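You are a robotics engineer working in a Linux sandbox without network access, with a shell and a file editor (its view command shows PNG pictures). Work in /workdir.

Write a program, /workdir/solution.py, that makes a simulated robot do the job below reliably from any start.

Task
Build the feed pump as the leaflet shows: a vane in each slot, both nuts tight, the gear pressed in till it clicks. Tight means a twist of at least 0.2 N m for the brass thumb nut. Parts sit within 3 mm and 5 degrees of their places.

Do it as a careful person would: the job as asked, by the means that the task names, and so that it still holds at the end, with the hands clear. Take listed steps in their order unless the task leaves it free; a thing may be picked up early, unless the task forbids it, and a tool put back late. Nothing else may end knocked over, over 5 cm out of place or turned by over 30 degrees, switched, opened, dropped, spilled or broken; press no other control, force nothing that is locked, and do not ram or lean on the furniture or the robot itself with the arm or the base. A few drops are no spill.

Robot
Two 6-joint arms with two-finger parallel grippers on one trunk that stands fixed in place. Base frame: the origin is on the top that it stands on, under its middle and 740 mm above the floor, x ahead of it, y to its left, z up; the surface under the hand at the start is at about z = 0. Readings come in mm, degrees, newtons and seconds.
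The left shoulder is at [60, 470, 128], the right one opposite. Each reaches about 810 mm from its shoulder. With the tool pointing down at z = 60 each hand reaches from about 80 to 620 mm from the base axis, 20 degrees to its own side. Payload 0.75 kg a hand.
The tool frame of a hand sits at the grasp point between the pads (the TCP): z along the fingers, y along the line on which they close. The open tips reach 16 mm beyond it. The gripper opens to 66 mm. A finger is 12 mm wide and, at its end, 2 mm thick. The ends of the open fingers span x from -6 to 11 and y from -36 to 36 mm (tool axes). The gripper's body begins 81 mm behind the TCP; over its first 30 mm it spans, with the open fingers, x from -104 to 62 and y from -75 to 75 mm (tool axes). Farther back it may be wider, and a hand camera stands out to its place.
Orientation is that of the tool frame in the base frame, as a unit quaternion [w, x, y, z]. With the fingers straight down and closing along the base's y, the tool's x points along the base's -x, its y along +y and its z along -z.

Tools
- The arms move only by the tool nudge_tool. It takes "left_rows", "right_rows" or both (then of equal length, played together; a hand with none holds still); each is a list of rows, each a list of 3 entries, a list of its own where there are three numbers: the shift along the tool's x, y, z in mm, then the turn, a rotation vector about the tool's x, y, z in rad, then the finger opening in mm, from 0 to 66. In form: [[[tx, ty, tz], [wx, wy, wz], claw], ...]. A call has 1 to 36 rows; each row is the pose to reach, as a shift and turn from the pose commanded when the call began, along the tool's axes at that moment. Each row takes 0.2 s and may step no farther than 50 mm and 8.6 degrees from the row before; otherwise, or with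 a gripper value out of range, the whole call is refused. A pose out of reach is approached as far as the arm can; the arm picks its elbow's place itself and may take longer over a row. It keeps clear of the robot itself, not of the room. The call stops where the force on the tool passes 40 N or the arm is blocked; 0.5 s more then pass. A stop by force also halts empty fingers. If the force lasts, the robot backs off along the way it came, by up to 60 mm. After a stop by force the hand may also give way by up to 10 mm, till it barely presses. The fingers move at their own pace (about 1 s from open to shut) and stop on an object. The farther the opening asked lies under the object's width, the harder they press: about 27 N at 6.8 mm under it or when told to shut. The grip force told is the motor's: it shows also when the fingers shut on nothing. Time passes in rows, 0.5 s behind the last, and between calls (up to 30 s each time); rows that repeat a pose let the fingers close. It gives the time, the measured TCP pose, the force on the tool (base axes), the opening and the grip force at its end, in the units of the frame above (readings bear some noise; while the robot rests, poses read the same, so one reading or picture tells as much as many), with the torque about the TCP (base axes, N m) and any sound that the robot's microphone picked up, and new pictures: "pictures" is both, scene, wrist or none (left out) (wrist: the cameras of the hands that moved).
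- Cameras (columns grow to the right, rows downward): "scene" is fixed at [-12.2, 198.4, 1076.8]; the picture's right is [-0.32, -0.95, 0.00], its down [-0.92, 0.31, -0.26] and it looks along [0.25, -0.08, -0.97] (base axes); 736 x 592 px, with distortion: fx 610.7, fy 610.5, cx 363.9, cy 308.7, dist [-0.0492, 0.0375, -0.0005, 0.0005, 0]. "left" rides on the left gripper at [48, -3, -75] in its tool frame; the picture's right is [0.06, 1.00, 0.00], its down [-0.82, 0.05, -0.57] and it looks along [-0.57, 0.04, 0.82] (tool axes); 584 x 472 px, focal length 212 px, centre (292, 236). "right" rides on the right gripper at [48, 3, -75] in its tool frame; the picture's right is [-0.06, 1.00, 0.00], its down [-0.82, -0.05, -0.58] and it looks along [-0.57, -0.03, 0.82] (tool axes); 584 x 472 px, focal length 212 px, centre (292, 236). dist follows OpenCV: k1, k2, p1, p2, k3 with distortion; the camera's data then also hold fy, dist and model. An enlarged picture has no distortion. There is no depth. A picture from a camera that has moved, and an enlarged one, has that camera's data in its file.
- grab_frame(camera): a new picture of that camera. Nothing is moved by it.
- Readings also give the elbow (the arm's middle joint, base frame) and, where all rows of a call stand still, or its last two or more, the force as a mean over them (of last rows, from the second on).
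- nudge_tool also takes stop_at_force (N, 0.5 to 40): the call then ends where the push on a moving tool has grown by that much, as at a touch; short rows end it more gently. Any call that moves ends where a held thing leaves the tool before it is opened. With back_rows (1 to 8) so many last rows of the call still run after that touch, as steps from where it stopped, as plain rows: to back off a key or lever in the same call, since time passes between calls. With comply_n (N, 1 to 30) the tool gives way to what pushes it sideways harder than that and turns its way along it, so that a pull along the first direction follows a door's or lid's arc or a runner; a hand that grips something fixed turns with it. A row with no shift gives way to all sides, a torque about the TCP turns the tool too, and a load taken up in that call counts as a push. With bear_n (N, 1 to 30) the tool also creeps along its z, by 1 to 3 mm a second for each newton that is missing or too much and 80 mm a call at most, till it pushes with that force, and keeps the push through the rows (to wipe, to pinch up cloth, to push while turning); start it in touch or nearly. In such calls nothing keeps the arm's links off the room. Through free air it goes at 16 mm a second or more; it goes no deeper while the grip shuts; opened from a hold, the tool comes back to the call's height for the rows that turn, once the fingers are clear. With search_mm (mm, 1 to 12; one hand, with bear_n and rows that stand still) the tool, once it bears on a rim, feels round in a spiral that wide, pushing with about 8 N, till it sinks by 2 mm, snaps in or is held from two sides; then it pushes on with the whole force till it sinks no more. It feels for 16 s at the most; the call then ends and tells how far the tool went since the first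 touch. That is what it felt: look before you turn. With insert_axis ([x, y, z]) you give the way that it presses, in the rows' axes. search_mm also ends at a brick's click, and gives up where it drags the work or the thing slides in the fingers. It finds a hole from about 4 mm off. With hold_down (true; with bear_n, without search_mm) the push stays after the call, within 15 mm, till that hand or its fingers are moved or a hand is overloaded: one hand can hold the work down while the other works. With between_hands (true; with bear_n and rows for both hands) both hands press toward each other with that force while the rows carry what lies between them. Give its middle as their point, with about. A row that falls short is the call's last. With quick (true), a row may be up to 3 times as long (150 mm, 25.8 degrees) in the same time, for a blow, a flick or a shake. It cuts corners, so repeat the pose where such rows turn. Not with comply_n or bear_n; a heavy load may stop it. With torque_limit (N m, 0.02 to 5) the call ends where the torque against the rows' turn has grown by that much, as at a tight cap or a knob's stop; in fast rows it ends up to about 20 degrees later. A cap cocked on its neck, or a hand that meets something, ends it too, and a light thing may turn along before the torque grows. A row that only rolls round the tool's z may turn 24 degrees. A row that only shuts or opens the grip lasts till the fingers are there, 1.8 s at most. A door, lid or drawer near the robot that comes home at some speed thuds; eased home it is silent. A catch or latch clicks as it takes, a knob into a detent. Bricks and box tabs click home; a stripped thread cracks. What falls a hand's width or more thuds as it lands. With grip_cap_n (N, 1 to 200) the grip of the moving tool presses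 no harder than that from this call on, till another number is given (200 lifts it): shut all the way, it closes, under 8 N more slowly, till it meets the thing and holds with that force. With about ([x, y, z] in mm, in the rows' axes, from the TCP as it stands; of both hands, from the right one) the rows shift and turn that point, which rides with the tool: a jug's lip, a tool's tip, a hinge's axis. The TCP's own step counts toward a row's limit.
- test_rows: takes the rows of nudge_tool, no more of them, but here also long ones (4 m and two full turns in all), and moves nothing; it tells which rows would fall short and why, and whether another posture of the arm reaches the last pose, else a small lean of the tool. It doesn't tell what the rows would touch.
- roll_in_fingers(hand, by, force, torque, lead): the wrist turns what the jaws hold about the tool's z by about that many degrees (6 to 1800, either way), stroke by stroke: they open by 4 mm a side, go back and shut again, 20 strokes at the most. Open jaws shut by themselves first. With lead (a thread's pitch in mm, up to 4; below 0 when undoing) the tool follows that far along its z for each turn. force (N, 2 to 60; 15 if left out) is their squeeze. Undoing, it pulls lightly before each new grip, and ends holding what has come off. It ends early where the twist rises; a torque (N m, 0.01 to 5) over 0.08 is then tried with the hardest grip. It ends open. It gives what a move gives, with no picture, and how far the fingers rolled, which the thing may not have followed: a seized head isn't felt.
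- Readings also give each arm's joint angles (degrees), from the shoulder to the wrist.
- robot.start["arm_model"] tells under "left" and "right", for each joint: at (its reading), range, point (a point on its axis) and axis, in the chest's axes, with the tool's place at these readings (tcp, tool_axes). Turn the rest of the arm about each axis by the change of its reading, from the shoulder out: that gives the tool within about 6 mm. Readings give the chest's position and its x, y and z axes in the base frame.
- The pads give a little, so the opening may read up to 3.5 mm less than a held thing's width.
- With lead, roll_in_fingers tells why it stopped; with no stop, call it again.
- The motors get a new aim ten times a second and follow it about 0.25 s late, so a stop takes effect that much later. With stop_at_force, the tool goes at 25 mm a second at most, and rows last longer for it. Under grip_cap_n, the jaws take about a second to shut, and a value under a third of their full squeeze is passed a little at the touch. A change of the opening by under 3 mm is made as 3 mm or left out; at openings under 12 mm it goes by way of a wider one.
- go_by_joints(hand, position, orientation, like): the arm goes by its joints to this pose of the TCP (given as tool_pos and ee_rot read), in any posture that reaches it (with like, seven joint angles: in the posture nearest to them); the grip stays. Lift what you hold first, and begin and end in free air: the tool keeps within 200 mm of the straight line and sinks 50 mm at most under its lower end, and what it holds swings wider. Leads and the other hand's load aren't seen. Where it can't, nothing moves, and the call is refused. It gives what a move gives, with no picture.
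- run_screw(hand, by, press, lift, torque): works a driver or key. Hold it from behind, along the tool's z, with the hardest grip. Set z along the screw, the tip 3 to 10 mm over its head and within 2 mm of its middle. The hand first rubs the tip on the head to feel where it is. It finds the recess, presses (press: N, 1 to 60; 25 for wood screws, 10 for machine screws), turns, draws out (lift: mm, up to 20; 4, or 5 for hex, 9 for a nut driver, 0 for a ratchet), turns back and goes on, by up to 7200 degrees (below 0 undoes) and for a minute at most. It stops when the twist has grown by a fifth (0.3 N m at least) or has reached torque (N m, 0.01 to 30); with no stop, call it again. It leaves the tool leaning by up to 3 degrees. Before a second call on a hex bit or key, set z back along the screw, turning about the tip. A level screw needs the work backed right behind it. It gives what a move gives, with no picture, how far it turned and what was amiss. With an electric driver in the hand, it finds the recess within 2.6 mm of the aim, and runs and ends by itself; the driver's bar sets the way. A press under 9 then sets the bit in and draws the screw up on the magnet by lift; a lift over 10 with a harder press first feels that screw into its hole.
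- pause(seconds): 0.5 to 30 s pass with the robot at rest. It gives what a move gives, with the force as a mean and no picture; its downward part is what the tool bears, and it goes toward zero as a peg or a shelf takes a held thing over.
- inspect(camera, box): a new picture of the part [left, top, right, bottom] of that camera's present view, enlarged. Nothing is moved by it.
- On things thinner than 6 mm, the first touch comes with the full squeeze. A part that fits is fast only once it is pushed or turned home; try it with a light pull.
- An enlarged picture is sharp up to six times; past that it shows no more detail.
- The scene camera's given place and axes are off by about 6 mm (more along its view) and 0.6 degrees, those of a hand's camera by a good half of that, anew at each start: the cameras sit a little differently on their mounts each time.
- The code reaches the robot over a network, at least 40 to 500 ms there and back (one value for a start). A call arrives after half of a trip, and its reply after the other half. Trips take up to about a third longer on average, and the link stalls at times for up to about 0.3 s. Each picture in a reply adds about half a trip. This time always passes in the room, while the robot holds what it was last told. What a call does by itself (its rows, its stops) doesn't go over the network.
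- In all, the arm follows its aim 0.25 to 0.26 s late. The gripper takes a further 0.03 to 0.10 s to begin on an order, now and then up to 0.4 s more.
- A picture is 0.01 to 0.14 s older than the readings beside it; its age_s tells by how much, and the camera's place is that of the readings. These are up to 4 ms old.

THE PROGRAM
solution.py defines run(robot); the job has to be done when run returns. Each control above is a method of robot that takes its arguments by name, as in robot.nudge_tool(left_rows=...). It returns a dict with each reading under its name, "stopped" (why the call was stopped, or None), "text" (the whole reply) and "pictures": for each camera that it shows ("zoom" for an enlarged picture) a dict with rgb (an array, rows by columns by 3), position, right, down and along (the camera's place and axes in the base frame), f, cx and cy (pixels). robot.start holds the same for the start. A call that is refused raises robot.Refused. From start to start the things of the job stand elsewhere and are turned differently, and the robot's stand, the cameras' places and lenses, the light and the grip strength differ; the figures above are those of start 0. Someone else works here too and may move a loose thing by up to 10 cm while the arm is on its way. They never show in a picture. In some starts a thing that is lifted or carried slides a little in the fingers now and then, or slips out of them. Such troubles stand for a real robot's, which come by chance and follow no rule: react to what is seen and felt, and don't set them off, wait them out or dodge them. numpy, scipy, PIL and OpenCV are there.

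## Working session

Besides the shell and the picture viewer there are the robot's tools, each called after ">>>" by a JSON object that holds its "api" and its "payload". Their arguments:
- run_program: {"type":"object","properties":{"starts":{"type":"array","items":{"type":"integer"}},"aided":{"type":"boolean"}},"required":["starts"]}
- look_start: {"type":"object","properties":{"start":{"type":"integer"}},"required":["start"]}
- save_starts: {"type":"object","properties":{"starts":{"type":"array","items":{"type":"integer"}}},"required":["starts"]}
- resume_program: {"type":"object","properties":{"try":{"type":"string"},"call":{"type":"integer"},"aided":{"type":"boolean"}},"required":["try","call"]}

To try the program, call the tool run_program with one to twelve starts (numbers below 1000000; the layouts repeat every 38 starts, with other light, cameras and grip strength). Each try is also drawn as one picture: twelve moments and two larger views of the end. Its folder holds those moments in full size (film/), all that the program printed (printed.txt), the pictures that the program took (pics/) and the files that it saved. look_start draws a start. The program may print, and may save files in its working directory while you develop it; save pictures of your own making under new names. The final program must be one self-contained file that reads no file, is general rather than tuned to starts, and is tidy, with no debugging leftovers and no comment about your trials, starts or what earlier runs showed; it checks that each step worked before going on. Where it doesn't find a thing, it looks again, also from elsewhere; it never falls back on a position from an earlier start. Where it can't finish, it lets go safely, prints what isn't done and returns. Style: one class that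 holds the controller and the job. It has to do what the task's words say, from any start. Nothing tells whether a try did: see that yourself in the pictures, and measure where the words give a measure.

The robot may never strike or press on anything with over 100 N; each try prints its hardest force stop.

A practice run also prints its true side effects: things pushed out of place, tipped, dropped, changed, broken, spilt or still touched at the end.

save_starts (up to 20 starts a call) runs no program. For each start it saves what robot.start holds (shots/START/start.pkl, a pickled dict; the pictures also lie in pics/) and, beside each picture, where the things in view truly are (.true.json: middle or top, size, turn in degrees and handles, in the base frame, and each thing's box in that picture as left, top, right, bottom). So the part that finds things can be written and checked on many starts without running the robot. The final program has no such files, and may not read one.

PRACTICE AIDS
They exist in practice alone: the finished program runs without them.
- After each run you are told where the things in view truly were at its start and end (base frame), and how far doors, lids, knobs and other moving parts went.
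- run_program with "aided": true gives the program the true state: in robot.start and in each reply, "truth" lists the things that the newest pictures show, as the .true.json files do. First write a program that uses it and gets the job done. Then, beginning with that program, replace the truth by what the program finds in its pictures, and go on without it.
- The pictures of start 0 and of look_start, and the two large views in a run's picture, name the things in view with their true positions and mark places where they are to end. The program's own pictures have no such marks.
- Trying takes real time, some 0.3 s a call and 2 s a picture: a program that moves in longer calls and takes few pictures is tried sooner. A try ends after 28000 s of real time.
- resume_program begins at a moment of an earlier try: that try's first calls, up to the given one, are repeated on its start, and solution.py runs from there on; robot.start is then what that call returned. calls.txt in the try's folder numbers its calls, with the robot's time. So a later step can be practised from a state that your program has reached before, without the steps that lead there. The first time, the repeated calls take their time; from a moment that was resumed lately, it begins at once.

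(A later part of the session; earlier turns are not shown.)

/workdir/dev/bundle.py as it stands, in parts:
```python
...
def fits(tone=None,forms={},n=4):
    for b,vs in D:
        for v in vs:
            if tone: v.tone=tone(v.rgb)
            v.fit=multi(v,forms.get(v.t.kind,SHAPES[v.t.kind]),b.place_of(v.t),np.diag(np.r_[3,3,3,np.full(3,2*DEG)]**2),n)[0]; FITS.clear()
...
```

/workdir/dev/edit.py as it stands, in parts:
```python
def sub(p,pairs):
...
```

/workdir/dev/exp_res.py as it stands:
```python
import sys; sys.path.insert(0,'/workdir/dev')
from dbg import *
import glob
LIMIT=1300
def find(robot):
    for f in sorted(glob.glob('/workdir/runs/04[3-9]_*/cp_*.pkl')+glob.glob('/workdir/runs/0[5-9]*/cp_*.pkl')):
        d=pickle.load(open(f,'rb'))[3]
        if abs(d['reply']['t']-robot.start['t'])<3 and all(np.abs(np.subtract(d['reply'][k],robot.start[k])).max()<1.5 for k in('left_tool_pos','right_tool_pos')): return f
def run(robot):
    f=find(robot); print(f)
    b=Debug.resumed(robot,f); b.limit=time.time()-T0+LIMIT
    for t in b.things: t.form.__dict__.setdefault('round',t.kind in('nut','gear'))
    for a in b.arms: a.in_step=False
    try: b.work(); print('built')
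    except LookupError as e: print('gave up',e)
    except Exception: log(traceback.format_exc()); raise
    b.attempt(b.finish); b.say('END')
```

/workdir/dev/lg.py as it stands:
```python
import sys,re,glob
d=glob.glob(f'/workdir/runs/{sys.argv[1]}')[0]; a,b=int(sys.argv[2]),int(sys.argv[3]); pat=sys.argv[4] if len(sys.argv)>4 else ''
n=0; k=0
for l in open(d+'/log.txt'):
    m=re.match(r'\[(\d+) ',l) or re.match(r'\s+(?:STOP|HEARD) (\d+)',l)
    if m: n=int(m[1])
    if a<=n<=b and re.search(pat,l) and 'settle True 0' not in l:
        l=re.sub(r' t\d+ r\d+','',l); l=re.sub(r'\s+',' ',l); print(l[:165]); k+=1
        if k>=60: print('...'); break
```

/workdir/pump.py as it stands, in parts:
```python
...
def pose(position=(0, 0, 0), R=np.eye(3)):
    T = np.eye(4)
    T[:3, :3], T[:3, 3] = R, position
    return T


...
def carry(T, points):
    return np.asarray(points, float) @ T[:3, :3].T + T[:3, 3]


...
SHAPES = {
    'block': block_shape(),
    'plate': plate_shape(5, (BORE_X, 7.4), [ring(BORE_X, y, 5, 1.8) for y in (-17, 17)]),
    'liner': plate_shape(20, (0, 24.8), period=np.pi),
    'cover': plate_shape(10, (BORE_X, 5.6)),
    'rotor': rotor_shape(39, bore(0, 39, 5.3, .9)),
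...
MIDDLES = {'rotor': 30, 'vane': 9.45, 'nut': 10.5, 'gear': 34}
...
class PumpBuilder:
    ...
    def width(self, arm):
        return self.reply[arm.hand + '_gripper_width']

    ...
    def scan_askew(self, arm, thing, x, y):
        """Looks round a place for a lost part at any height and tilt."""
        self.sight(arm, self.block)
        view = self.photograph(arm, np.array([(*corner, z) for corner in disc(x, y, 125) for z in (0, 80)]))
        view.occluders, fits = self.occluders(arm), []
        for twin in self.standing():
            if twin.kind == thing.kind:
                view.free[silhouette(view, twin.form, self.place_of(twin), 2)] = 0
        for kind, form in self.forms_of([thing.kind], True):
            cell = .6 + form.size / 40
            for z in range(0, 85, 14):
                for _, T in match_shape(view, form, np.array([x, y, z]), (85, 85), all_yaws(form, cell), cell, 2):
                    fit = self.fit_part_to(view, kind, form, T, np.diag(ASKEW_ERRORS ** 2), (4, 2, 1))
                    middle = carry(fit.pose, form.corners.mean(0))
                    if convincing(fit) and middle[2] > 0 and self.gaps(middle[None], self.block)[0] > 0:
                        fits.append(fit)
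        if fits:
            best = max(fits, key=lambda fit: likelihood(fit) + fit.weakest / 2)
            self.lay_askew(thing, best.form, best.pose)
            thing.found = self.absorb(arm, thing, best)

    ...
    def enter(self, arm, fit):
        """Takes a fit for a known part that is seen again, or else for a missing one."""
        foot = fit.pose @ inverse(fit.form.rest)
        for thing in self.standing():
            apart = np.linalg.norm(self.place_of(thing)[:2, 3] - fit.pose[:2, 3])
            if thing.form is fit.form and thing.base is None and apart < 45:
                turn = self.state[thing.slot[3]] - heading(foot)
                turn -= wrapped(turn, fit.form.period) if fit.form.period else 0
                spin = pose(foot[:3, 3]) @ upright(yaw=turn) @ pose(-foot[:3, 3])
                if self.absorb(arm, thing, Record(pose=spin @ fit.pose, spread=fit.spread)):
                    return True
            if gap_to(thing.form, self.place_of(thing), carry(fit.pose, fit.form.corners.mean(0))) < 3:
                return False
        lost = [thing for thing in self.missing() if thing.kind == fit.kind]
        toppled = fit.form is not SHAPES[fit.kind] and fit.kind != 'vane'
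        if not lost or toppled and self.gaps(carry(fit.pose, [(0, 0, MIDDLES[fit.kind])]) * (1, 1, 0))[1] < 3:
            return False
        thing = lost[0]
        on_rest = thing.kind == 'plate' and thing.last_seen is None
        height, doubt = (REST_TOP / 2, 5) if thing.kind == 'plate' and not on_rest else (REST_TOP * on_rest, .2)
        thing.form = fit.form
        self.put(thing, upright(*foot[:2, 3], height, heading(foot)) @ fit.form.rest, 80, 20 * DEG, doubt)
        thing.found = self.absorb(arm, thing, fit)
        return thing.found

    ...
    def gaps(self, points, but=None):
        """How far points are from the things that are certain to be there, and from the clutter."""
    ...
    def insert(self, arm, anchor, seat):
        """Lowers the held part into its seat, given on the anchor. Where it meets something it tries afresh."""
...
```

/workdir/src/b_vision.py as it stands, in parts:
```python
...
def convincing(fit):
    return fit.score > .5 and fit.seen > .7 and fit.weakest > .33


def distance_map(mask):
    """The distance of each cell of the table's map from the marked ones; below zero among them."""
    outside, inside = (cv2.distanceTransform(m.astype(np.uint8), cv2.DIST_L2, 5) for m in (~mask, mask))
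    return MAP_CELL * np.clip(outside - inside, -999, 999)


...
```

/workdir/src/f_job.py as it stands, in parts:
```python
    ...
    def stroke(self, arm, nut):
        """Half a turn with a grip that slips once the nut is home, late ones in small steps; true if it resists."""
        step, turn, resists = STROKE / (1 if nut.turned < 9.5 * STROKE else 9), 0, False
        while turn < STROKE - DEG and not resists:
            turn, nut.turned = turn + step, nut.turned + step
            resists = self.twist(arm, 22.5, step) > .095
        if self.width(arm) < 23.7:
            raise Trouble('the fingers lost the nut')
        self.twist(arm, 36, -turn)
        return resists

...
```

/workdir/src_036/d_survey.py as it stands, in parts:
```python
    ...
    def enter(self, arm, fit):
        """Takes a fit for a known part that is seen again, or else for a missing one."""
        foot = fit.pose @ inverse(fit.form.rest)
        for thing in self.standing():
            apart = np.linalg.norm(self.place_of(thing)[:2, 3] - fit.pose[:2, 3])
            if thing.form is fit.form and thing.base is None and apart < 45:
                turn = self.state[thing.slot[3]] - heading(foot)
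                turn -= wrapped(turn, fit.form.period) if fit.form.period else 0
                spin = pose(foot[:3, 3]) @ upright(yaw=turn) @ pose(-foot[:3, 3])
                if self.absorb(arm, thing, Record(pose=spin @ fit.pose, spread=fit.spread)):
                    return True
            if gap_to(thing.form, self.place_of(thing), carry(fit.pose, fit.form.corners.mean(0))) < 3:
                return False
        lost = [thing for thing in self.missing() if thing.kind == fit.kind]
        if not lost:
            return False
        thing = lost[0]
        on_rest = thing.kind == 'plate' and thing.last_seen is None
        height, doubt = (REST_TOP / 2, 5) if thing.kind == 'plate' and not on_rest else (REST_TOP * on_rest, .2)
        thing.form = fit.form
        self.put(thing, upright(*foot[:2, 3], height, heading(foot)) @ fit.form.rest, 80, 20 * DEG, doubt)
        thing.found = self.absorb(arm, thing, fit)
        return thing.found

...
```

```bash
cd /workdir && python - <<'E'
import sys; sys.path.insert(0,'dev')
from edit import sub
sub('src/d_survey.py',[
("""                    if convincing(fit) and middle[2] > 0 and self.gaps(middle[None], self.block)[0] > 0:
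                        fits.append(fit)
""","""                    if compelling(fit) and middle[2] > 0 and self.gaps(middle[None], self.block)[0] > 0:
                        fits.append(fit)
"""),
("""        toppled = fit.form is not SHAPES[fit.kind] and fit.kind != 'vane'
        if not lost or toppled and self.gaps(carry(fit.pose, [(0, 0, MIDDLES[fit.kind])]) * (1, 1, 0))[1] < 3:
            return False
        thing = lost[0]
""","""        if not lost:
            return False
        thing, toppled = lost[0], fit.form is not SHAPES[fit.kind] and fit.kind != 'vane'
        if toppled and self.gaps(carry(fit.pose, [(0, 0, MIDDLES[fit.kind])]) * (1, 1, 0))[1] < 3:
            # Among other things it is either a false find or does not lie on the table itself.
            if fit.score + fit.weakest > 1.1:
                self.scan_askew(arm, thing, *fit.pose[:2, 3])
            return thing.found
"""),
])
sub('src/b_vision.py',[
("""def distance_map(mask):""",'''def compelling(fit):
    """With height and tilt left free, a false fit finds edges easily, but not evenly all round."""
    return convincing(fit) and fit.weakest > max(.48, .77 * fit.score)


def distance_map(mask):''')])
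E
bash dev/build.sh && python dev/names.py pump dbg | grep -v -E "top|unused local"; awk 'length>120' pump.py; cp dev/exp_res.py solution.py
```

```text
(no output)
```

>>> {"api": "resume_program", "payload": {"try": "049_start164", "call": 559}}

```text
start 164: the program ran to its end; ended at 1574 s after 307 calls; force stops 0; side effects: none; picture: runs/052_start164/film.png
truly, at the start (base frame, mm): feed pump block middle [301.0, 25.0, 41.0], turned -84.0 degrees; bronze wear plate middle [402.0, 268.0, 15.0], turned -69.0 degrees; pump liner middle [117.0, 131.0, 10.0], turned -180.0 degrees; pump rotor middle [194.0, -187.0, 20.0], turned 172.0 degrees; pump vane middle [400.0, -36.0, 10.0], turned -33.0 degrees; pump vane middle [421.0, 57.0, 10.0], turned -145.0 degrees; pump vane middle [347.0, 130.0, 10.0], turned -1.0 degrees; pump vane middle [221.0, 20.0, 10.0], turned 42.0 degrees; pump cover middle [266.0, 314.0, 5.0], turned 74.0 degrees; brass thumb nut middle [292.0, 226.0, 8.0], turned 108.0 degrees; brass thumb nut middle [366.0, -287.0, 8.0], turned -112.0 degrees; drive gear middle [442.0, -263.0, 21.0], turned 179.0 degrees; shaft rack middle [370.0, -150.0, 13.0], turned -90.0 degrees; vane rack middle [290.0, -150.0, 6.0], turned -90.0 degrees; plate rest middle [402.0, 268.0, 6.0], turned -69.0 degrees; leaflet middle [588.0, 47.0, 133.0], turned -85.0 degrees
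truly, at the end (base frame, mm): feed pump block middle [302.0, 25.0, 41.0], turned -85.0 degrees; bronze wear plate middle [302.0, 25.0, 35.0], turned -85.0 degrees; pump liner middle [302.0, 25.0, 47.0], turned 95.0 degrees; pump cover middle [302.0, 26.0, 62.0], turned -85.0 degrees; brass thumb nut middle [299.0, 62.0, 74.0], turned -86.0 degrees; brass thumb nut middle [305.0, -11.0, 74.0], turned -174.0 degrees; drive gear middle [302.0, 29.0, 64.0], turned -139.0 degrees; scrap tray middle [275.0, -565.0, 13.0], turned -90.0 degrees; vane rack middle [290.0, -150.0, 6.0], turned -90.0 degrees; shaft rack middle [370.0, -150.0, 13.0], turned -90.0 degrees
/workdir/runs/049_start164/cp_14.pkl
Setback: the fingers lost the nut
built
```

```bash
cd /workdir && grep -E "DROP|TROUBLE|PLAN|ASKEW|STOP|STEP|seated|closed" runs/052_start164/log.txt | cut -c1-220
```

```text
[560 t994 r4] STEP fit_part nut
[564 t998 r6] seated nut False
[641 t1145 r115] ASKEW nut True #254 ['nut~0 0.69/0.54/1.00 [391. 285.  14.] 47', 'nut~0 0.69/0.52/1.00 [391. 285.  15.] 47', 'nut~0 0.68/0.51/1.00 [391. 287.  18.] 46'] 8s
[642 t1145 r121] PLAN nut@ left cost 77.5 pick 72.4 lean 0 open 42 from [391. 285.  14.] ('spot', array([150., 124.,   0.]), np.float64(1.0)) 2.9s
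[654 t1177 r130] closed 24.8
[667 t1203 r145] STEP fit_part nut
[671 t1208 r151] PLAN nut left cost 0.0 pick 0.0 lean 0 open 42 from [152. 119.   0.] direct 0.7s
[680 t1226 r158] closed 24.8
[699 t1249 r178] seated nut True
[699 t1249 r178] STEP tighten
[774 t1416 r364] TROUBLE RuntimeError('the fingers lost the nut')
[777 t1420 r365] STEP tighten
[804 t1463 r411] seated nut True
[804 t1463 r411] STEP fit_part gear
[804 t1463 r411] PLAN gear right cost 1.7 pick 0.8 lean 10 open 51 from [ 443. -262.    0.] direct 0.3s
[817 t1489 r423] closed 34.0
[849 t1532 r459] seated gear True
[849 t1532 r459] STEP press_in
[853 t1547 r465] closed 0.0
[865 t1566 r483] seated gear True
[865 t1566 r483] STEP finish
```

```bash
cd /workdir && python dev/lg.py 052_start164 699 804 | cut -c1-170 | head -120
```

```text
[699] sight l nut True #275 score 0.76 seen 1.00 inn [-0.19 0.26 0.86 -0.19 -0.6 0. ] at [-37.1 -0.1 74.3 120. ] 
[699] seated nut True 
[699] CHECKPOINT 17 
[699] STEP tighten 
[701] sight l cover True #276 score 0.84 seen 0.61 inn [-0.51 0.46 0.33 0.4 1.31 0.12] at [-0.4 -0.4 57. -0.2] 
[701] sight l block True #277 score 0.56 seen 0.45 inn [-0.57 0.37 0.86 0.98 1.4 0.23] at [301.4 27.9 -0.1 -83.6] 
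[702] sight l nut True #278 score 0.80 seen 1.00 inn [-0.3 -0.11 0.14 -0.22 -0.06 -0. ] at [-37.2 -0.3 74.3 120. ] 
[704] settle True 1 [-0.06 0.2 -3.94] -> [ 0.33 -0.43 -0.2 -0.4 -0.16 -0.05] 
[707] lower True 3 22.2 -> [ 1. -1. 0.2] [0.1, 0.5, 0.3] 
[709] settle True 2 [ 0.99 -0.97 0.21] -> [ 0.16 -0.6 -0.18 0.13 0.02 -0.03] 
[710] twist 22.5 180 0.01 w 24.8 g 20.2 
[712] twist 22.5 180 0.05 w 24.8 g 20.5 
[715] settle True 2 [0.11 0.35 1.65] -> [0.01 0.34 1.35 0.38 0.12 0.25] 
[716] twist 22.5 180 0.06 w 24.8 g 20.8 
[718] twist 22.5 180 -0.03 w 24.8 g 20.5 
[720] twist 22.5 180 0.03 w 24.8 g 21.3 
[722] twist 22.5 180 0.06 w 24.8 g 21.4 
[724] twist 22.5 180 0.04 w 24.8 g 20.9 
[726] twist 22.5 180 0.03 w 24.8 g 19.9 
[728] twist 22.5 180 0.04 w 24.8 g 18.9 
[730] twist 22.5 180 0.05 w 24.8 g 18.1 
[732] twist 22.5 20 0.02 w 24.8 g 17.0 
[733] twist 22.5 20 -0.01 w 24.8 g 18.4 
[734] twist 22.5 20 0.03 w 24.8 g 17.9 
[735] twist 22.5 20 0.03 w 24.8 g 17.7 
[736] twist 22.5 20 0.07 w 24.8 g 17.8 
[737] twist 22.5 20 0.07 w 24.8 g 17.1 
[738] twist 22.5 20 0.06 w 24.8 g 17.1 
[739] twist 22.5 20 0.02 w 24.8 g 17.5 
[740] twist 22.5 20 0.03 w 24.8 g 17.0 
[742] twist 22.5 20 0.01 w 24.8 g 17.7 
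[743] twist 22.5 20 0.05 w 24.8 g 17.9 
[744] twist 22.5 20 0.05 w 24.8 g 17.9 
[745] twist 22.5 20 0.05 w 24.8 g 17.8 
[746] twist 22.5 20 0.01 w 24.8 g 18.1 
[747] twist 22.5 20 0.04 w 24.8 g 17.9 
[748] twist 22.5 20 0.06 w 24.8 g 17.5 
[749] twist 22.5 20 0.03 w 24.8 g 17.1 
[750] twist 22.5 20 0.02 w 24.8 g 17.9 
[754] settle True 3 [0.6 0.08 2.44] -> [-0.06 -0.47 1.01 0.04 -0.18 0.07] 
[755] twist 22.5 20 0.13 w 24.8 g 18.4 
[757] twist 0 0 -0.03 w 24.8 g 33.2 
[758] twist 0 4 0.16 w 24.8 g 33.3 
[759] twist 0 4 0.2 w 24.8 g 33.1 
[760] twist 0 4 0.22 w 24.8 g 33.2 
[761] twist 0 4 0.2 w 24.8 g 33.4 
[762] twist 0 4 0.21 w 24.8 g 33.0 
[763] twist 0 4 0.15 w 24.8 g 33.0 
[764] twist 0 4 0.15 w 24.8 g 32.8 
[765] twist 0 4 0.19 w 24.4 g 33.1 
[766] twist 0 4 0.29 w 24.4 g 33.1 
[771] settle True 4 [-0.61 0.88 -0.79] -> [ 0.04 0.46 -0.61 0.07 -0.23 -0.12] 
[772] twist 22.5 20 0.04 w 24.8 g 17.9 
[773] twist 22.5 20 0.14 w 23.6 g 10.0 
[774] TROUBLE RuntimeError('the fingers lost the nut') 
[774] CHECKPOINT 18 
[777] STEP tighten 
[779] sight l cover True #279 score 0.85 seen 0.59 inn [ 0.16 0.18 -0.34 0.62 1.13 -0.75] at [-0.4 -0.5 57. -0.2] 
[779] sight l block True #280 score 0.73 seen 0.34 inn [-0. 0.52 -2.03 -0.11 0.87 -0.01] at [302. 27.9 -0.1 -84.4] 
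[780] sight l nut True #281 score 0.77 seen 1.00 inn [-0.21 -0.02 -3.23 0.21 -0.24 0. ] at [-37.1 -0.5 67.6 0. ] 
...
```

```bash
cd /workdir && grep -h "twist 22.5" runs/0[3-5]*/log.txt | awk '{for(i=1;i<=NF;i++) if($i=="w") print $(i+1)}' | sort -n | uniq -c; grep -l "lost the nut" runs/*/printed.txt
```

```text
      1 23.4
      1 23.6
      1 23.7
      4 23.8
      1 23.9
      1 24.1
      1 24.2
      5 24.4
     24 24.5
     28 24.6
    157 24.7
   2436 24.8
    218 24.9
    448 25.0
    406 25.1
   1326 25.2
     29 25.3
      1 25.5
runs/040_start115/printed.txt
runs/052_start164/printed.txt
```

```bash
cd /workdir && grep -h -B3 -A3 "w 23.4" runs/040_start115/log.txt | cut -c1-150; python - <<'E'
import sys; sys.path.insert(0,'dev')
from edit import sub
sub('src/f_job.py',[("if self.width(arm) < 23.7:","if self.width(arm) < 23.1:")])
E
bash dev/build.sh; cp dev/exp_full.py solution.py; grep -n "limit" dev/dbg.py
```

```text
[568 t1053 r1192]    twist 0 4 0.03 w 24.2 g 22.0
[569 t1054 r1196]    twist 0 4 0.13 w 23.9 g 22.0
[570 t1056 r1201]    twist 0 4 0.15 w 23.7 g 21.5
[571 t1058 r1206]    twist 0 4 0.13 w 23.4 g 22.0
[572 t1060 r1211]    twist 0 4 0.03 w 22.6 g 21.8
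[573 t1062 r1215]    twist 0 4 0.18 w 22.1 g 22.1
[574 t1063 r1220]    twist 0 4 0.24 w 21.6 g 22.0
--
[585 t1084 r1250]    twist 0 4 0.16 w 23.9 g 22.0
[586 t1085 r1252]    twist 0 4 0.16 w 23.9 g 22.1
[587 t1087 r1255]    twist 0 4 0.19 w 23.7 g 22.1
[588 t1089 r1258]    twist 0 4 0.2 w 23.4 g 21.9
[589 t1091 r1261]    twist 0 4 0.23 w 22.9 g 21.9
[591 t1094 r1263] settle True 1 [0.87 0.24 0.92] -> [0.44 0.21 0.73 0.07 0.19 0.23]
[592 t1096 r1265]    twist 22.5 20 0.13 w 24.7 g 9.2
--
[599 t1109 r1282]    twist 0 4 0.14 w 24.2 g 22.1
[600 t1111 r1285]    twist 0 4 0.21 w 23.9 g 22.6
[601 t1113 r1287]    twist 0 4 0.13 w 23.7 g 21.4
[602 t1115 r1290]    twist 0 4 0.14 w 23.4 g 22.5
[603 t1116 r1293]    twist 0 4 0.11 w 22.9 g 21.8
[605 t1120 r1295] settle True 1 [ 0.8  -0.36  0.41] -> [-0.03 -0.1   0.16 -0.01  0.55  0.1 ]
[606 t1122 r1297]    twist 22.5 20 0.03 w 24.4 g 8.5
[607 t1124 r1301]    twist 22.5 20 0.12 w 23.4 g 4.3
[608 t1125 r1302] TROUBLE RuntimeError('the fingers lost the nut')
[608 t1125 r1302] CHECKPOINT 14
[611 t1130 r1304] STEP tighten
--
[845 t1587 r1854]    twist 0 4 0.21 w 24.4 g 21.8
[846 t1589 r1858]    twist 0 4 0.21 w 24.4 g 22.0
[847 t1591 r1861]    twist 0 4 0.15 w 23.9 g 21.9
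[848 t1592 r1865]    twist 0 4 0.16 w 23.4 g 21.8
[853 t1599 r1870] sight l cover True #194 score 0.75 seen 0.60 inn [-0.44 -0.56  0.59 -0.05  1.17 -0.5 ] at [ 0.3  0.4 56.9 -0.5]
[853 t1599 r1870] sight l block True #195 score 0.77 seen 0.37 inn [ 0.05  0.21 -0.79 -0.42  0.92  0.14] at [295.8 102.5  -0.1 -93. ]
[854 t1599 r1871] sight l nut True #196 score 0.80 seen 1.00 inn [ 0.03 -0.18  0.15 -0.2  -0.3  -0.  ] at [37.2  0.2 67.  -0. ]
114:        if time.time()-T0>getattr(s,'limit',3000) and step.__name__=='ready': raise LookupError('the practice time is over')
```

>>> {"api": "run_program", "payload": {"starts": [219,220,221,222,223,224,225,226,227,228,229,230]}}

```text
start 219: the program ran to its end; ended at 1356 s after 736 calls; force stops 0; side effects: none; picture: runs/053_start219/film.png
truly, at the start (base frame, mm): feed pump block middle [353.0, 104.0, 41.0], turned -25.0 degrees; bronze wear plate middle [371.0, 278.0, 15.0], turned -121.0 degrees; pump liner middle [381.0, -19.0, 10.0], turned -177.0 degrees; pump rotor middle [161.0, 132.0, 20.0], turned -167.0 degrees; pump vane middle [220.0, -76.0, 10.0], turned 10.0 degrees; pump vane middle [180.0, 71.0, 10.0], turned 102.0 degrees; pump vane middle [178.0, -162.0, 10.0], turned -101.0 degrees; pump vane middle [201.0, 35.0, 10.0], turned -59.0 degrees; pump cover middle [107.0, 229.0, 5.0], turned 4.0 degrees; brass thumb nut middle [163.0, -120.0, 8.0], turned 103.0 degrees; brass thumb nut middle [129.0, -256.0, 8.0], turned -82.0 degrees; drive gear middle [441.0, -168.0, 21.0], turned 63.0 degrees; shaft rack middle [370.0, -150.0, 13.0], turned -90.0 degrees; vane rack middle [290.0, -150.0, 6.0], turned -90.0 degrees; plate rest middle [371.0, 278.0, 6.0], turned -121.0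 degrees; leaflet middle [606.0, 137.0, 133.0], turned -103.0 degrees
truly, at the end (base frame, mm): feed pump block middle [354.0, 104.0, 41.0], turned -26.0 degrees; bronze wear plate middle [354.0, 104.0, 35.0], turned -26.0 degrees; pump liner middle [354.0, 103.0, 47.0], turned 154.0 degrees; pump vane middle [345.0, 92.0, 47.0], turned 64.0 degrees; pump vane middle [338.0, 112.0, 47.0], turned -26.0 degrees; pump cover middle [354.0, 103.0, 62.0], turned -26.0 degrees; brass thumb nut middle [321.0, 120.0, 74.0], turned 33.0 degrees; brass thumb nut middle [387.0, 88.0, 74.0], turned -130.0 degrees; drive gear middle [352.0, 105.0, 64.0], turned 98.0 degrees; scrap tray middle [275.0, -565.0, 13.0], turned -90.0 degrees; vane rack middle [290.0, -150.0, 6.0], turned -90.0 degrees; shaft rack middle [370.0, -150.0, 13.0], turned -90.0 degrees; plate rest middle [371.0, 278.0, 6.0], turned -121.0 degrees
The pump is built.

start 220: the program ran to its end; ended at 777 s after 446 calls; force stops 0; side effects: none; picture: runs/053_start220/film.png
truly, at the start (base frame, mm): feed pump block middle [300.0, 50.0, 41.0], turned -90.0 degrees; bronze wear plate middle [454.0, 262.0, 15.0], turned -103.0 degrees; pump liner middle [286.0, 343.0, 10.0], turned 110.0 degrees; pump rotor middle [121.0, 43.0, 20.0], turned -89.0 degrees; pump vane middle [262.0, 168.0, 10.0], turned -57.0 degrees; pump vane middle [222.0, 85.0, 10.0], turned 169.0 degrees; pump vane middle [122.0, -43.0, 10.0], turned -64.0 degrees; pump vane middle [424.0, 98.0, 10.0], turned -61.0 degrees; pump cover middle [207.0, 197.0, 5.0], turned -88.0 degrees; brass thumb nut middle [160.0, -44.0, 8.0], turned -151.0 degrees; brass thumb nut middle [406.0, -252.0, 8.0],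 turned -81.0 degrees; drive gear middle [388.0, -19.0, 21.0], turned 2.0 degrees; shaft rack middle [370.0, -150.0, 13.0], turned -90.0 degrees; vane rack middle [290.0, -150.0, 6.0], turned -90.0 degrees; plate rest middle [454.0, 262.0, 6.0], turned -103.0 degrees; leaflet middle [594.0, -66.0, 133.0], turned -100.0 degrees
truly, at the end (base frame, mm): feed pump block middle [300.0, 50.0, 41.0], turned -90.0 degrees; bronze wear plate middle [300.0, 50.0, 35.0], turned -90.0 degrees; pump liner middle [300.0, 50.0, 47.0], turned 90.0 degrees; pump rotor middle [300.0, 53.0, 37.0], turned -180.0 degrees; pump vane middle [300.0, 37.0, 47.0], turned -90.0 degrees; pump vane middle [286.0, 52.0, 47.0], turned -180.0 degrees; pump vane middle [169.0, 30.0, 10.0], turned 0.0 degrees; pump vane middle [300.0, 67.0, 47.0], turned -91.0 degrees; pump cover middle [207.0, 197.0, 5.0], turned -88.0 degrees; brass thumb nut middle [160.0, -44.0, 8.0], turned -151.0 degrees; brass thumb nut middle [406.0, -252.0, 8.0], turned -81.0 degrees; drive gear middle [388.0, -19.0, 21.0], turned 2.0 degrees; scrap tray middle [275.0, -565.0, 13.0], turned -90.0 degrees; vane rack middle [290.0, -150.0, 6.0], turned -90.0 degrees; shaft rack middle [370.0, -150.0, 13.0], turned -90.0 degrees
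Setback: the vane is not where it was
Setback: the vane is not where it was
Setback: the vane is not where it was
Setback: the vane is not where it was
Setback: the vane is not where it was
Setback: the vane is not where it was
Setback: the vane is not where it was
Setback: the vane is not where it was
Setback: the vane is not where it was
Setback: the vane is not where it was
Setback: the vane is not where it was
Setback: the vane is not where it was
Setback: the vane is not where it was
Setback: the vane is not where it was
Setback: the vane is not where it was
Setback: the vane is not where it was
Setback: the vane is not where it was
Setback: the vane is not where it was
Giving up, as it went wrong too often. Not done: fit a vane, fit a cover, fit a nut, fit a nut, fit a gear

start 221: the program ran to its end; ended at 1483 s after 769 calls; force stops 0; side effects: none; picture: runs/053_start221/film.png
truly, at the start (base frame, mm): feed pump block middle [168.0, 292.0, 41.0], turned 163.0 degrees; bronze wear plate middle [342.0, 158.0, 15.0], turned -71.0 degrees; pump liner middle [318.0, 61.0, 10.0], turned 0.0 degrees; pump rotor middle [370.0, -288.0, 20.0], turned -60.0 degrees; pump vane middle [422.0, 97.0, 10.0], turned -76.0 degrees; pump vane middle [248.0, -142.0, 10.0], turned 20.0 degrees; pump vane middle [220.0, 13.0, 10.0], turned 149.0 degrees; pump vane middle [194.0, -122.0, 10.0], turned -22.0 degrees; pump cover middle [186.0, 136.0, 5.0], turned -69.0 degrees; brass thumb nut middle [152.0, -291.0, 8.0], turned 122.0 degrees; brass thumb nut middle [301.0, -279.0, 8.0], turned 177.0 degrees; drive gear middle [111.0, 0.0, 21.0], turned -44.0 degrees; shaft rack middle [370.0, -150.0, 13.0], turned -90.0 degrees; vane rack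 middle [290.0, -150.0, 6.0], turned -90.0 degrees; plate rest middle [342.0, 158.0, 6.0], turned -71.0 degrees; leaflet middle [582.0, 68.0, 133.0], turned -87.0 degrees
truly, at the end (base frame, mm): feed pump block middle [168.0, 292.0, 41.0], turned 162.0 degrees; bronze wear plate middle [167.0, 292.0, 35.0], turned 162.0 degrees; pump liner middle [168.0, 292.0, 47.0], turned -18.0 degrees; pump vane middle [156.0, 296.0, 47.0], turned 161.0 degrees; pump cover middle [168.0, 292.0, 62.0], turned 162.0 degrees; brass thumb nut middle [203.0, 281.0, 74.0], turned 99.0 degrees; brass thumb nut middle [132.0, 303.0, 74.0], turned 114.0 degrees; drive gear middle [170.0, 291.0, 64.0], turned 39.0 degrees; scrap tray middle [275.0, -565.0, 13.0], turned -90.0 degrees; vane rack middle [290.0, -150.0, 6.0], turned -90.0 degrees; shaft rack middle [370.0, -150.0, 13.0], turned -90.0 degrees
The pump is built.

start 222: the program ran to its end; ended at 1237 s after 654 calls; force stops 0; side effects: none; picture: runs/053_start222/film.png
truly, at the start (base frame, mm): feed pump block middle [91.0, 232.0, 41.0], turned 0.0 degrees; bronze wear plate middle [358.0, 388.0, 15.0], turned -98.0 degrees; pump liner middle [382.0, 220.0, 10.0], turned 89.0 degrees; pump rotor middle [312.0, 75.0, 20.0], turned 167.0 degrees; pump vane middle [204.0, 95.0, 10.0], turned -34.0 degrees; pump vane middle [179.0, -16.0, 10.0], turned -90.0 degrees; pump vane middle [389.0, 18.0, 10.0], turned 105.0 degrees; pump vane middle [332.0, 157.0, 10.0], turned -80.0 degrees; pump cover middle [259.0, 288.0, 5.0], turned -93.0 degrees; brass thumb nut middle [240.0, 162.0, 8.0], turned 34.0 degrees; brass thumb nut middle [417.0, -101.0, 8.0], turned -33.0 degrees; drive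 gear middle [237.0, -232.0, 21.0], turned 117.0 degrees; leaflet middle [519.0, -650.0, 133.0], turned -90.0 degrees; scrap tray middle [225.0, -465.0, 13.0], turned -90.0 degrees; plate rest middle [358.0, 388.0, 6.0], turned -98.0 degrees; leaflet middle [569.0, 178.0, 133.0], turned -93.0 degrees
truly, at the end (base frame, mm): feed pump block middle [90.0, 232.0, 41.0], turned -1.0 degrees; bronze wear plate middle [91.0, 231.0, 35.0], turned -1.0 degrees; pump liner middle [90.0, 231.0, 47.0], turned 179.0 degrees; pump rotor middle [87.0, 232.0, 37.0], turned 180.0 degrees; pump vane middle [73.0, 232.0, 47.0], turned 4.0 degrees; pump vane middle [103.0, 231.0, 47.0], turned -3.0 degrees; pump cover middle [90.0, 231.0, 62.0], turned -1.0 degrees; brass thumb nut middle [53.0, 233.0, 74.0], turned -20.0 degrees; brass thumb nut middle [127.0, 232.0, 74.0], turned 58.0 degrees; drive gear middle [87.0, 232.0, 64.0], turned -153.0 degrees; sooty nozzle middle [225.0, -650.0, 121.0], turned -90.0 degrees; scrap tray middle [225.0, -465.0, 13.0], turned -90.0 degrees; leaflet middle [519.0, -650.0, 133.0], turned -90.0 degrees; plate rest middle [358.0, 388.0, 6.0], turned -98.0 degrees; new nozzle middle [225.0, -800.0, 27.0], turned -90.0 degrees
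The pump is built.

start 223: the program ran to its end; ended at 1445 s after 705 calls; force stops 0; side effects: none; picture: runs/053_start223/film.png
truly, at the start (base frame, mm): feed pump block middle [264.0, -28.0, 41.0], turned 177.0 degrees; bronze wear plate middle [313.0, 231.0, 15.0], turned -80.0 degrees; pump liner middle [108.0, 283.0, 10.0], turned 161.0 degrees; pump rotor middle [175.0, -143.0, 20.0], turned 18.0 degrees; pump vane middle [165.0, 37.0, 10.0], turned 44.0 degrees; pump vane middle [132.0, -262.0, 10.0], turned 152.0 degrees; pump vane middle [161.0, -287.0, 10.0], turned 2.0 degrees; pump vane middle [281.0, -101.0, 10.0], turned 52.0 degrees; pump cover middle [159.0, 161.0, 5.0], turned -111.0 degrees; brass thumb nut middle [305.0, 49.0, 8.0], turned -94.0 degrees; brass thumb nut middle [282.0, -336.0, 8.0], turned 105.0 degrees; drive gear middle [249.0, 121.0, 21.0], turned -119.0 degrees; leaflet middle [543.0, -25.0, 133.0], turned -95.0 degrees; shaft rack middle [320.0, -200.0, 13.0], turned -90.0 degrees; vane rack middle [240.0, -200.0, 6.0], turned -90.0 degrees; plate rest middle [313.0, 231.0, 6.0], turned -80.0 degrees
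truly, at the end (base frame, mm): feed pump block middle [264.0, -28.0, 41.0], turned 176.0 degrees; bronze wear plate middle [264.0, -29.0, 35.0], turned 176.0 degrees; pump liner middle [264.0, -28.0, 47.0], turned -4.0 degrees; pump rotor middle [267.0, -29.0, 37.0], turned -4.0 degrees; pump vane middle [268.0, -13.0, 47.0], turned 87.0 degrees; pump cover middle [265.0, -29.0, 62.0], turned 176.0 degrees; brass thumb nut middle [227.0, -26.0, 74.0], turned -122.0 degrees; brass thumb nut middle [301.0, -31.0, 74.0], turned 50.0 degrees; drive gear middle [267.0, -29.0, 64.0], turned -82.0 degrees; scrap tray middle [225.0, -615.0, 13.0], turned -90.0 degrees; shaft rack middle [320.0, -200.0, 13.0], turned -90.0 degrees; vane rack middle [240.0, -200.0, 6.0], turned -90.0 degrees
The pump is built.

start 224: the program ran to its end; ended at 1273 s after 660 calls; force stops 0; side effects: none; picture: runs/053_start224/film.png
truly, at the start (base frame, mm): feed pump block middle [404.0, 128.0, 41.0], turned 107.0 degrees; bronze wear plate middle [433.0, 345.0, 15.0], turned -62.0 degrees; pump liner middle [198.0, 191.0, 10.0], turned -76.0 degrees; pump rotor middle [150.0, 79.0, 20.0], turned -148.0 degrees; pump vane middle [447.0, -24.0, 10.0], turned -157.0 degrees; pump vane middle [316.0, 287.0, 10.0], turned -174.0 degrees; pump vane middle [249.0, 23.0, 10.0], turned 132.0 degrees; pump vane middle [63.0, -41.0, 10.0], turned -148.0 degrees; pump cover middle [302.0, 367.0, 5.0], turned 128.0 degrees; brass thumb nut middle [438.0, -100.0, 8.0], turned -75.0 degrees; brass thumb nut middle [292.0, 144.0, 8.0], turned 178.0 degrees; drive gear middle [304.0, 66.0, 21.0], turned 137.0 degrees; shaft rack middle [370.0, -50.0, 13.0], turned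 -90.0 degrees; vane rack middle [290.0, -50.0, 6.0], turned -90.0 degrees; plate rest middle [433.0, 345.0, 6.0], turned -62.0 degrees; leaflet middle [606.0, 129.0, 133.0], turned -88.0 degrees
truly, at the end (base frame, mm): feed pump block middle [403.0, 128.0, 41.0], turned 106.0 degrees; bronze wear plate middle [403.0, 129.0, 35.0], turned 106.0 degrees; pump liner middle [403.0, 129.0, 47.0], turned -74.0 degrees; pump vane middle [420.0, 130.0, 47.0], turned -164.0 degrees; pump vane middle [400.0, 140.0, 47.0], turned 107.0 degrees; pump vane middle [408.0, 111.0, 47.0], turned 107.0 degrees; pump cover middle [404.0, 128.0, 62.0], turned 106.0 degrees; brass thumb nut middle [414.0, 93.0, 74.0], turned -63.0 degrees; brass thumb nut middle [393.0, 164.0, 74.0], turned 114.0 degrees; drive gear middle [404.0, 125.0, 64.0], turned 143.0 degrees; sooty nozzle middle [275.0, -650.0, 121.0], turned -90.0 degrees; scrap tray middle [275.0, -465.0, 13.0], turned -90.0 degrees; leaflet middle [569.0, -650.0, 133.0], turned -90.0 degrees; plate rest middle [433.0, 345.0, 6.0], turned -62.0 degrees; new nozzle middle [275.0, -800.0, 27.0], turned -90.0 degrees
Setback: the nut is not where it was
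The pump is built.

start 225: the program ran to its end; ended at 1200 s after 702 calls; force stops 0; side effects: none; picture: runs/053_start225/film.png
truly, at the start (base frame, mm): feed pump block middle [319.0, 171.0, 41.0], turned 45.0 degrees; bronze wear plate middle [331.0, 346.0, 15.0], turned -62.0 degrees; pump liner middle [145.0, 252.0, 10.0], turned 78.0 degrees; pump rotor middle [368.0, -185.0, 20.0], turned 178.0 degrees; pump vane middle [117.0, -131.0, 10.0], turned -19.0 degrees; pump vane middle [243.0, 21.0, 10.0], turned -13.0 degrees; pump vane middle [436.0, 99.0, 10.0], turned 93.0 degrees; pump vane middle [326.0, 55.0, 10.0], turned 135.0 degrees; pump cover middle [158.0, 114.0, 5.0], turned 71.0 degrees; brass thumb nut middle [137.0, 22.0, 8.0], turned -45.0 degrees; brass thumb nut middle [428.0, -88.0, 8.0], turned 115.0 degrees; drive gear middle [240.0, -208.0, 21.0], turned -153.0 degrees; shaft rack middle [370.0, -50.0, 13.0], turned -90.0 degrees; vane rack middle [290.0, -50.0, 6.0], turned -90.0 degrees; leaflet middle [569.0, 65.0, 133.0], turned -89.0 degrees; plate rest middle [331.0, 346.0, 6.0], turned -62.0 degrees
truly, at the end (base frame, mm): feed pump block middle [318.0, 172.0, 41.0], turned 45.0 degrees; bronze wear plate middle [318.0, 172.0, 35.0], turned 45.0 degrees; pump liner middle [319.0, 171.0, 47.0], turned 45.0 degrees; pump rotor middle [316.0, 170.0, 37.0], turned 135.0 degrees; pump vane middle [306.0, 180.0, 47.0], turned -46.0 degrees; pump vane middle [327.0, 181.0, 47.0], turned -135.0 degrees; pump vane middle [328.0, 159.0, 47.0], turned 135.0 degrees; pump cover middle [319.0, 172.0, 62.0], turned 45.0 degrees; brass thumb nut middle [344.0, 198.0, 74.0], turned -18.0 degrees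; brass thumb nut middle [292.0, 146.0, 74.0], turned -13.0 degrees; drive gear middle [316.0, 170.0, 64.0], turned 168.0 degrees; sooty nozzle middle [275.0, -650.0, 121.0], turned -90.0 degrees; scrap tray middle [275.0, -465.0, 13.0], turned -90.0 degrees; plate rest middle [331.0, 346.0, 6.0], turned -62.0 degrees; leaflet middle [569.0, -650.0, 133.0], turned -90.0 degrees; new nozzle middle [275.0, -800.0, 27.0], turned -90.0 degrees
The pump is built.

start 226: the program ran to its end; ended at 1371 s after 695 calls; force stops 0; side effects: none; picture: runs/053_start226/film.png
truly, at the start (base frame, mm): feed pump block middle [81.0, 139.0, 41.0], turned 93.0 degrees; bronze wear plate middle [323.0, 367.0, 15.0], turned -129.0 degrees; pump liner middle [310.0, 101.0, 10.0], turned -67.0 degrees; pump rotor middle [486.0, -194.0, 20.0], turned -21.0 degrees; pump vane middle [233.0, 75.0, 10.0], turned -161.0 degrees; pump vane middle [365.0, 262.0, 10.0], turned 157.0 degrees; pump vane middle [210.0, 123.0, 10.0], turned 134.0 degrees; pump vane middle [297.0, -143.0, 10.0], turned -121.0 degrees; pump cover middle [122.0, 335.0, 5.0], turned -6.0 degrees; brass thumb nut middle [202.0, -69.0, 8.0], turned 56.0 degrees; brass thumb nut middle [217.0, 215.0, 8.0], turned 148.0 degrees; drive gear middle [141.0, 9.0, 21.0], turned -68.0 degrees; shaft rack middle [370.0, -50.0, 13.0], turned -90.0 degrees; vane rack middle [290.0, -50.0, 6.0], turned -90.0 degrees; leaflet middle [609.0, 169.0, 133.0], turned -107.0 degrees; plate rest middle [323.0, 367.0, 6.0], turned -129.0 degrees
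truly, at the end (base frame, mm): feed pump block middle [81.0, 139.0, 41.0], turned 93.0 degrees; bronze wear plate middle [81.0, 139.0, 35.0], turned 93.0 degrees; pump liner middle [82.0, 139.0, 47.0], turned -87.0 degrees; pump rotor middle [82.0, 135.0, 37.0], turned 1.0 degrees; pump vane middle [81.0, 121.0, 47.0], turned 91.0 degrees; pump cover middle [82.0, 138.0, 62.0], turned 93.0 degrees; brass thumb nut middle [79.0, 176.0, 74.0], turned -44.0 degrees; brass thumb nut middle [83.0, 102.0, 74.0], turned 88.0 degrees; drive gear middle [82.0, 135.0, 64.0], turned -75.0 degrees; sooty nozzle middle [275.0, -650.0, 121.0], turned -90.0 degrees; scrap tray middle [275.0, -465.0, 13.0], turned -90.0 degrees; plate rest middle [323.0, 367.0, 6.0], turned -129.0 degrees; leaflet middle [569.0, -650.0, 133.0], turned -90.0 degrees; new nozzle middle [275.0, -800.0, 27.0], turned -90.0 degrees
Setback: the fingers did not get hold of the cover
Setback: the fingers did not get hold of the cover
The pump is built.

start 227: the program ran to its end; ended at 1453 s after 816 calls; force stops 0; side effects: none; picture: runs/053_start227/film.png
truly, at the start (base frame, mm): feed pump block middle [286.0, 94.0, 41.0], turned -87.0 degrees; bronze wear plate middle [389.0, 160.0, 15.0], turned -112.0 degrees; pump liner middle [320.0, 370.0, 10.0], turned -103.0 degrees; pump rotor middle [158.0, -12.0, 20.0], turned -9.0 degrees; pump vane middle [157.0, -249.0, 10.0], turned 8.0 degrees; pump vane middle [419.0, 49.0, 10.0], turned 108.0 degrees; pump vane middle [232.0, -109.0, 10.0], turned -56.0 degrees; pump vane middle [187.0, -174.0, 10.0], turned -167.0 degrees; pump cover middle [191.0, 325.0, 5.0], turned 126.0 degrees; brass thumb nut middle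 [367.0, -19.0, 8.0], turned 106.0 degrees; brass thumb nut middle [153.0, 158.0, 8.0], turned 73.0 degrees; drive gear middle [446.0, -238.0, 21.0], turned -66.0 degrees; shaft rack middle [370.0, -150.0, 13.0], turned -90.0 degrees; vane rack middle [290.0, -150.0, 6.0], turned -90.0 degrees; plate rest middle [389.0, 160.0, 6.0], turned -112.0 degrees; leaflet middle [594.0, 25.0, 133.0], turned -94.0 degrees
truly, at the end (base frame, mm): feed pump block middle [287.0, 94.0, 41.0], turned -88.0 degrees; bronze wear plate middle [287.0, 94.0, 35.0], turned -88.0 degrees; pump liner middle [286.0, 94.0, 47.0], turned -88.0 degrees; pump vane middle [287.0, 82.0, 47.0], turned -88.0 degrees; pump cover middle [287.0, 93.0, 62.0], turned -88.0 degrees; brass thumb nut middle [288.0, 57.0, 74.0], turned 91.0 degrees; brass thumb nut middle [285.0, 131.0, 74.0], turned 50.0 degrees; drive gear middle [287.0, 97.0, 64.0], turned -34.0 degrees; scrap tray middle [275.0, -565.0, 13.0], turned -90.0 degrees; vane rack middle [290.0, -150.0, 6.0], turned -90.0 degrees; shaft rack middle [370.0, -150.0, 13.0], turned -90.0 degrees
Setback: the rotor is not where it was
The pump is built.

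start 228: the program ran to its end; ended at 1223 s after 728 calls; force stops 0; side effects: none; picture: runs/053_start228/film.png
truly, at the start (base frame, mm): feed pump block middle [340.0, 167.0, 41.0], turned -131.0 degrees; bronze wear plate middle [391.0, 395.0, 15.0], turned -77.0 degrees; pump liner middle [203.0, 336.0, 10.0], turned -86.0 degrees; pump rotor middle [440.0, -156.0, 20.0], turned 142.0 degrees; pump vane middle [216.0, -57.0, 10.0], turned -131.0 degrees; pump vane middle [224.0, 147.0, 10.0], turned 92.0 degrees; pump vane middle [88.0, 6.0, 10.0], turned -150.0 degrees; pump vane middle [230.0, 193.0, 10.0], turned 45.0 degrees; pump cover middle [135.0, 141.0, 5.0], turned 168.0 degrees; brass thumb nut middle [169.0, -8.0, 8.0], turned -122.0 degrees; brass thumb nut middle [441.0, 9.0, 8.0], turned -14.0 degrees; drive gear middle [199.0, -130.0, 21.0], turned 156.0 degrees; shaft rack middle [370.0, -50.0, 13.0], turned -90.0 degrees; vane rack middle [290.0, -50.0, 6.0], turned -90.0 degrees; leaflet middle [580.0, 159.0, 133.0], turned -88.0 degrees; plate rest middle [391.0, 395.0, 6.0], turned -77.0 degrees
truly, at the end (base frame, mm): feed pump block middle [340.0, 167.0, 41.0], turned -131.0 degrees; bronze wear plate middle [341.0, 167.0, 35.0], turned -131.0 degrees; pump liner middle [340.0, 167.0, 47.0], turned -131.0 degrees; pump rotor middle [342.0, 169.0, 37.0], turned 137.0 degrees; pump vane middle [332.0, 159.0, 47.0], turned -134.0 degrees; pump vane middle [353.0, 159.0, 47.0], turned 138.0 degrees; pump vane middle [331.0, 180.0, 47.0], turned 138.0 degrees; pump cover middle [340.0, 167.0, 62.0], turned -131.0 degrees; brass thumb nut middle [364.0, 195.0, 74.0], turned -121.0 degrees; brass thumb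 nut middle [316.0, 139.0, 74.0], turned -136.0 degrees; drive gear middle [342.0, 169.0, 64.0], turned 141.0 degrees; sooty nozzle middle [275.0, -650.0, 121.0], turned -90.0 degrees; scrap tray middle [275.0, -465.0, 13.0], turned -90.0 degrees; plate rest middle [391.0, 395.0, 6.0], turned -77.0 degrees; leaflet middle [569.0, -650.0, 133.0], turned -90.0 degrees; new nozzle middle [275.0, -800.0, 27.0], turned -90.0 degrees
The pump is built.

start 229: the program ran to its end; ended at 1151 s after 641 calls; force stops 0; side effects: none; picture: runs/053_start229/film.png
truly, at the start (base frame, mm): feed pump block middle [300.0, 100.0, 41.0], turned -90.0 degrees; bronze wear plate middle [393.0, 257.0, 15.0], turned -91.0 degrees; pump liner middle [248.0, 299.0, 10.0], turned -87.0 degrees; pump rotor middle [437.0, 132.0, 20.0], turned 56.0 degrees; pump vane middle [434.0, -129.0, 10.0], turned -114.0 degrees; pump vane middle [163.0, -78.0, 10.0], turned -10.0 degrees; pump vane middle [215.0, 9.0, 10.0], turned 50.0 degrees; pump vane middle [48.0, 54.0, 10.0], turned -28.0 degrees; pump cover middle [139.0, 159.0, 5.0], turned 141.0 degrees; brass thumb nut middle [408.0, 3.0, 8.0], turned -41.0 degrees; brass thumb nut middle [233.0, -48.0, 8.0], turned -77.0 degrees; drive gear middle [381.0, 64.0, 21.0], turned -170.0 degrees; vane rack middle [290.0, -100.0, 6.0], turned -90.0 degrees; shaft rack middle [370.0, -100.0, 13.0], turned -90.0 degrees; plate rest middle [393.0, 257.0, 6.0], turned -91.0 degrees; leaflet middle [597.0, 129.0, 133.0], turned -86.0 degrees
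truly, at the end (base frame, mm): feed pump block middle [300.0, 100.0, 41.0], turned -90.0 degrees; bronze wear plate middle [300.0, 101.0, 35.0], turned -91.0 degrees; pump liner middle [300.0, 100.0, 47.0], turned -90.0 degrees; pump rotor middle [300.0, 103.0, 37.0], turned 89.0 degrees; pump vane middle [300.0, 118.0, 47.0], turned 89.0 degrees; pump vane middle [300.0, 88.0, 47.0], turned 89.0 degrees; pump cover middle [300.0, 100.0, 62.0], turned -91.0 degrees; brass thumb nut middle [300.0, 63.0, 74.0], turned -63.0 degrees; brass thumb nut middle [300.0, 137.0, 74.0], turned -127.0 degrees; drive gear middle [300.0, 103.0, 64.0], turned -175.0 degrees; scrap tray middle [275.0, -515.0, 13.0], turned -90.0 degrees; sooty nozzle middle [275.0, -700.0, 121.0], turned -90.0 degrees; leaflet middle [569.0, -700.0, 133.0], turned -90.0 degrees
The pump is built.

start 230: the program ran to its end; ended at 1489 s after 848 calls; force stops 0; side effects: none; picture: runs/053_start230/film.png
truly, at the start (base frame, mm): feed pump block middle [254.0, 116.0, 41.0], turned -92.0 degrees; bronze wear plate middle [351.0, 233.0, 15.0], turned -86.0 degrees; pump liner middle [282.0, -58.0, 10.0], turned -81.0 degrees; pump rotor middle [192.0, -15.0, 20.0], turned -53.0 degrees; pump vane middle [75.0, -221.0, 10.0], turned -29.0 degrees; pump vane middle [138.0, -181.0, 10.0], turned -154.0 degrees; pump vane middle [127.0, -90.0, 10.0], turned -173.0 degrees; pump vane middle [279.0, -221.0, 3.0], turned 77.0 degrees; pump cover middle [125.0, 189.0, 5.0], turned -83.0 degrees; brass thumb nut middle [196.0, -98.0, 8.0], turned 173.0 degrees; brass thumb nut middle [384.0, -167.0, 8.0], turned -16.0 degrees; drive gear middle [256.0, -369.0, 21.0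], turned 164.0 degrees; shaft rack middle [320.0, -200.0, 13.0], turned -90.0 degrees; plate rest middle [351.0, 233.0, 6.0], turned -86.0 degrees; vane rack middle [254.0, -204.0, 6.0], turned -93.0 degrees; leaflet middle [544.0, 76.0, 133.0], turned -98.0 degrees
truly, at the end (base frame, mm): feed pump block middle [254.0, 116.0, 41.0], turned -93.0 degrees; bronze wear plate middle [254.0, 115.0, 35.0], turned -93.0 degrees; pump liner middle [255.0, 116.0, 47.0], turned -93.0 degrees; pump cover middle [254.0, 115.0, 62.0], turned -94.0 degrees; brass thumb nut middle [256.0, 153.0, 74.0], turned 166.0 degrees; brass thumb nut middle [252.0, 79.0, 74.0], turned -4.0 degrees; drive gear middle [254.0, 119.0, 64.0], turned -2.0 degrees; scrap tray middle [225.0, -615.0, 13.0], turned -90.0 degrees; shaft rack middle [326.0, -199.0, 13.0], turned -91.0 degrees; vane rack middle [253.0, -204.0, 6.0], turned -93.0 degrees
The pump is built.
```

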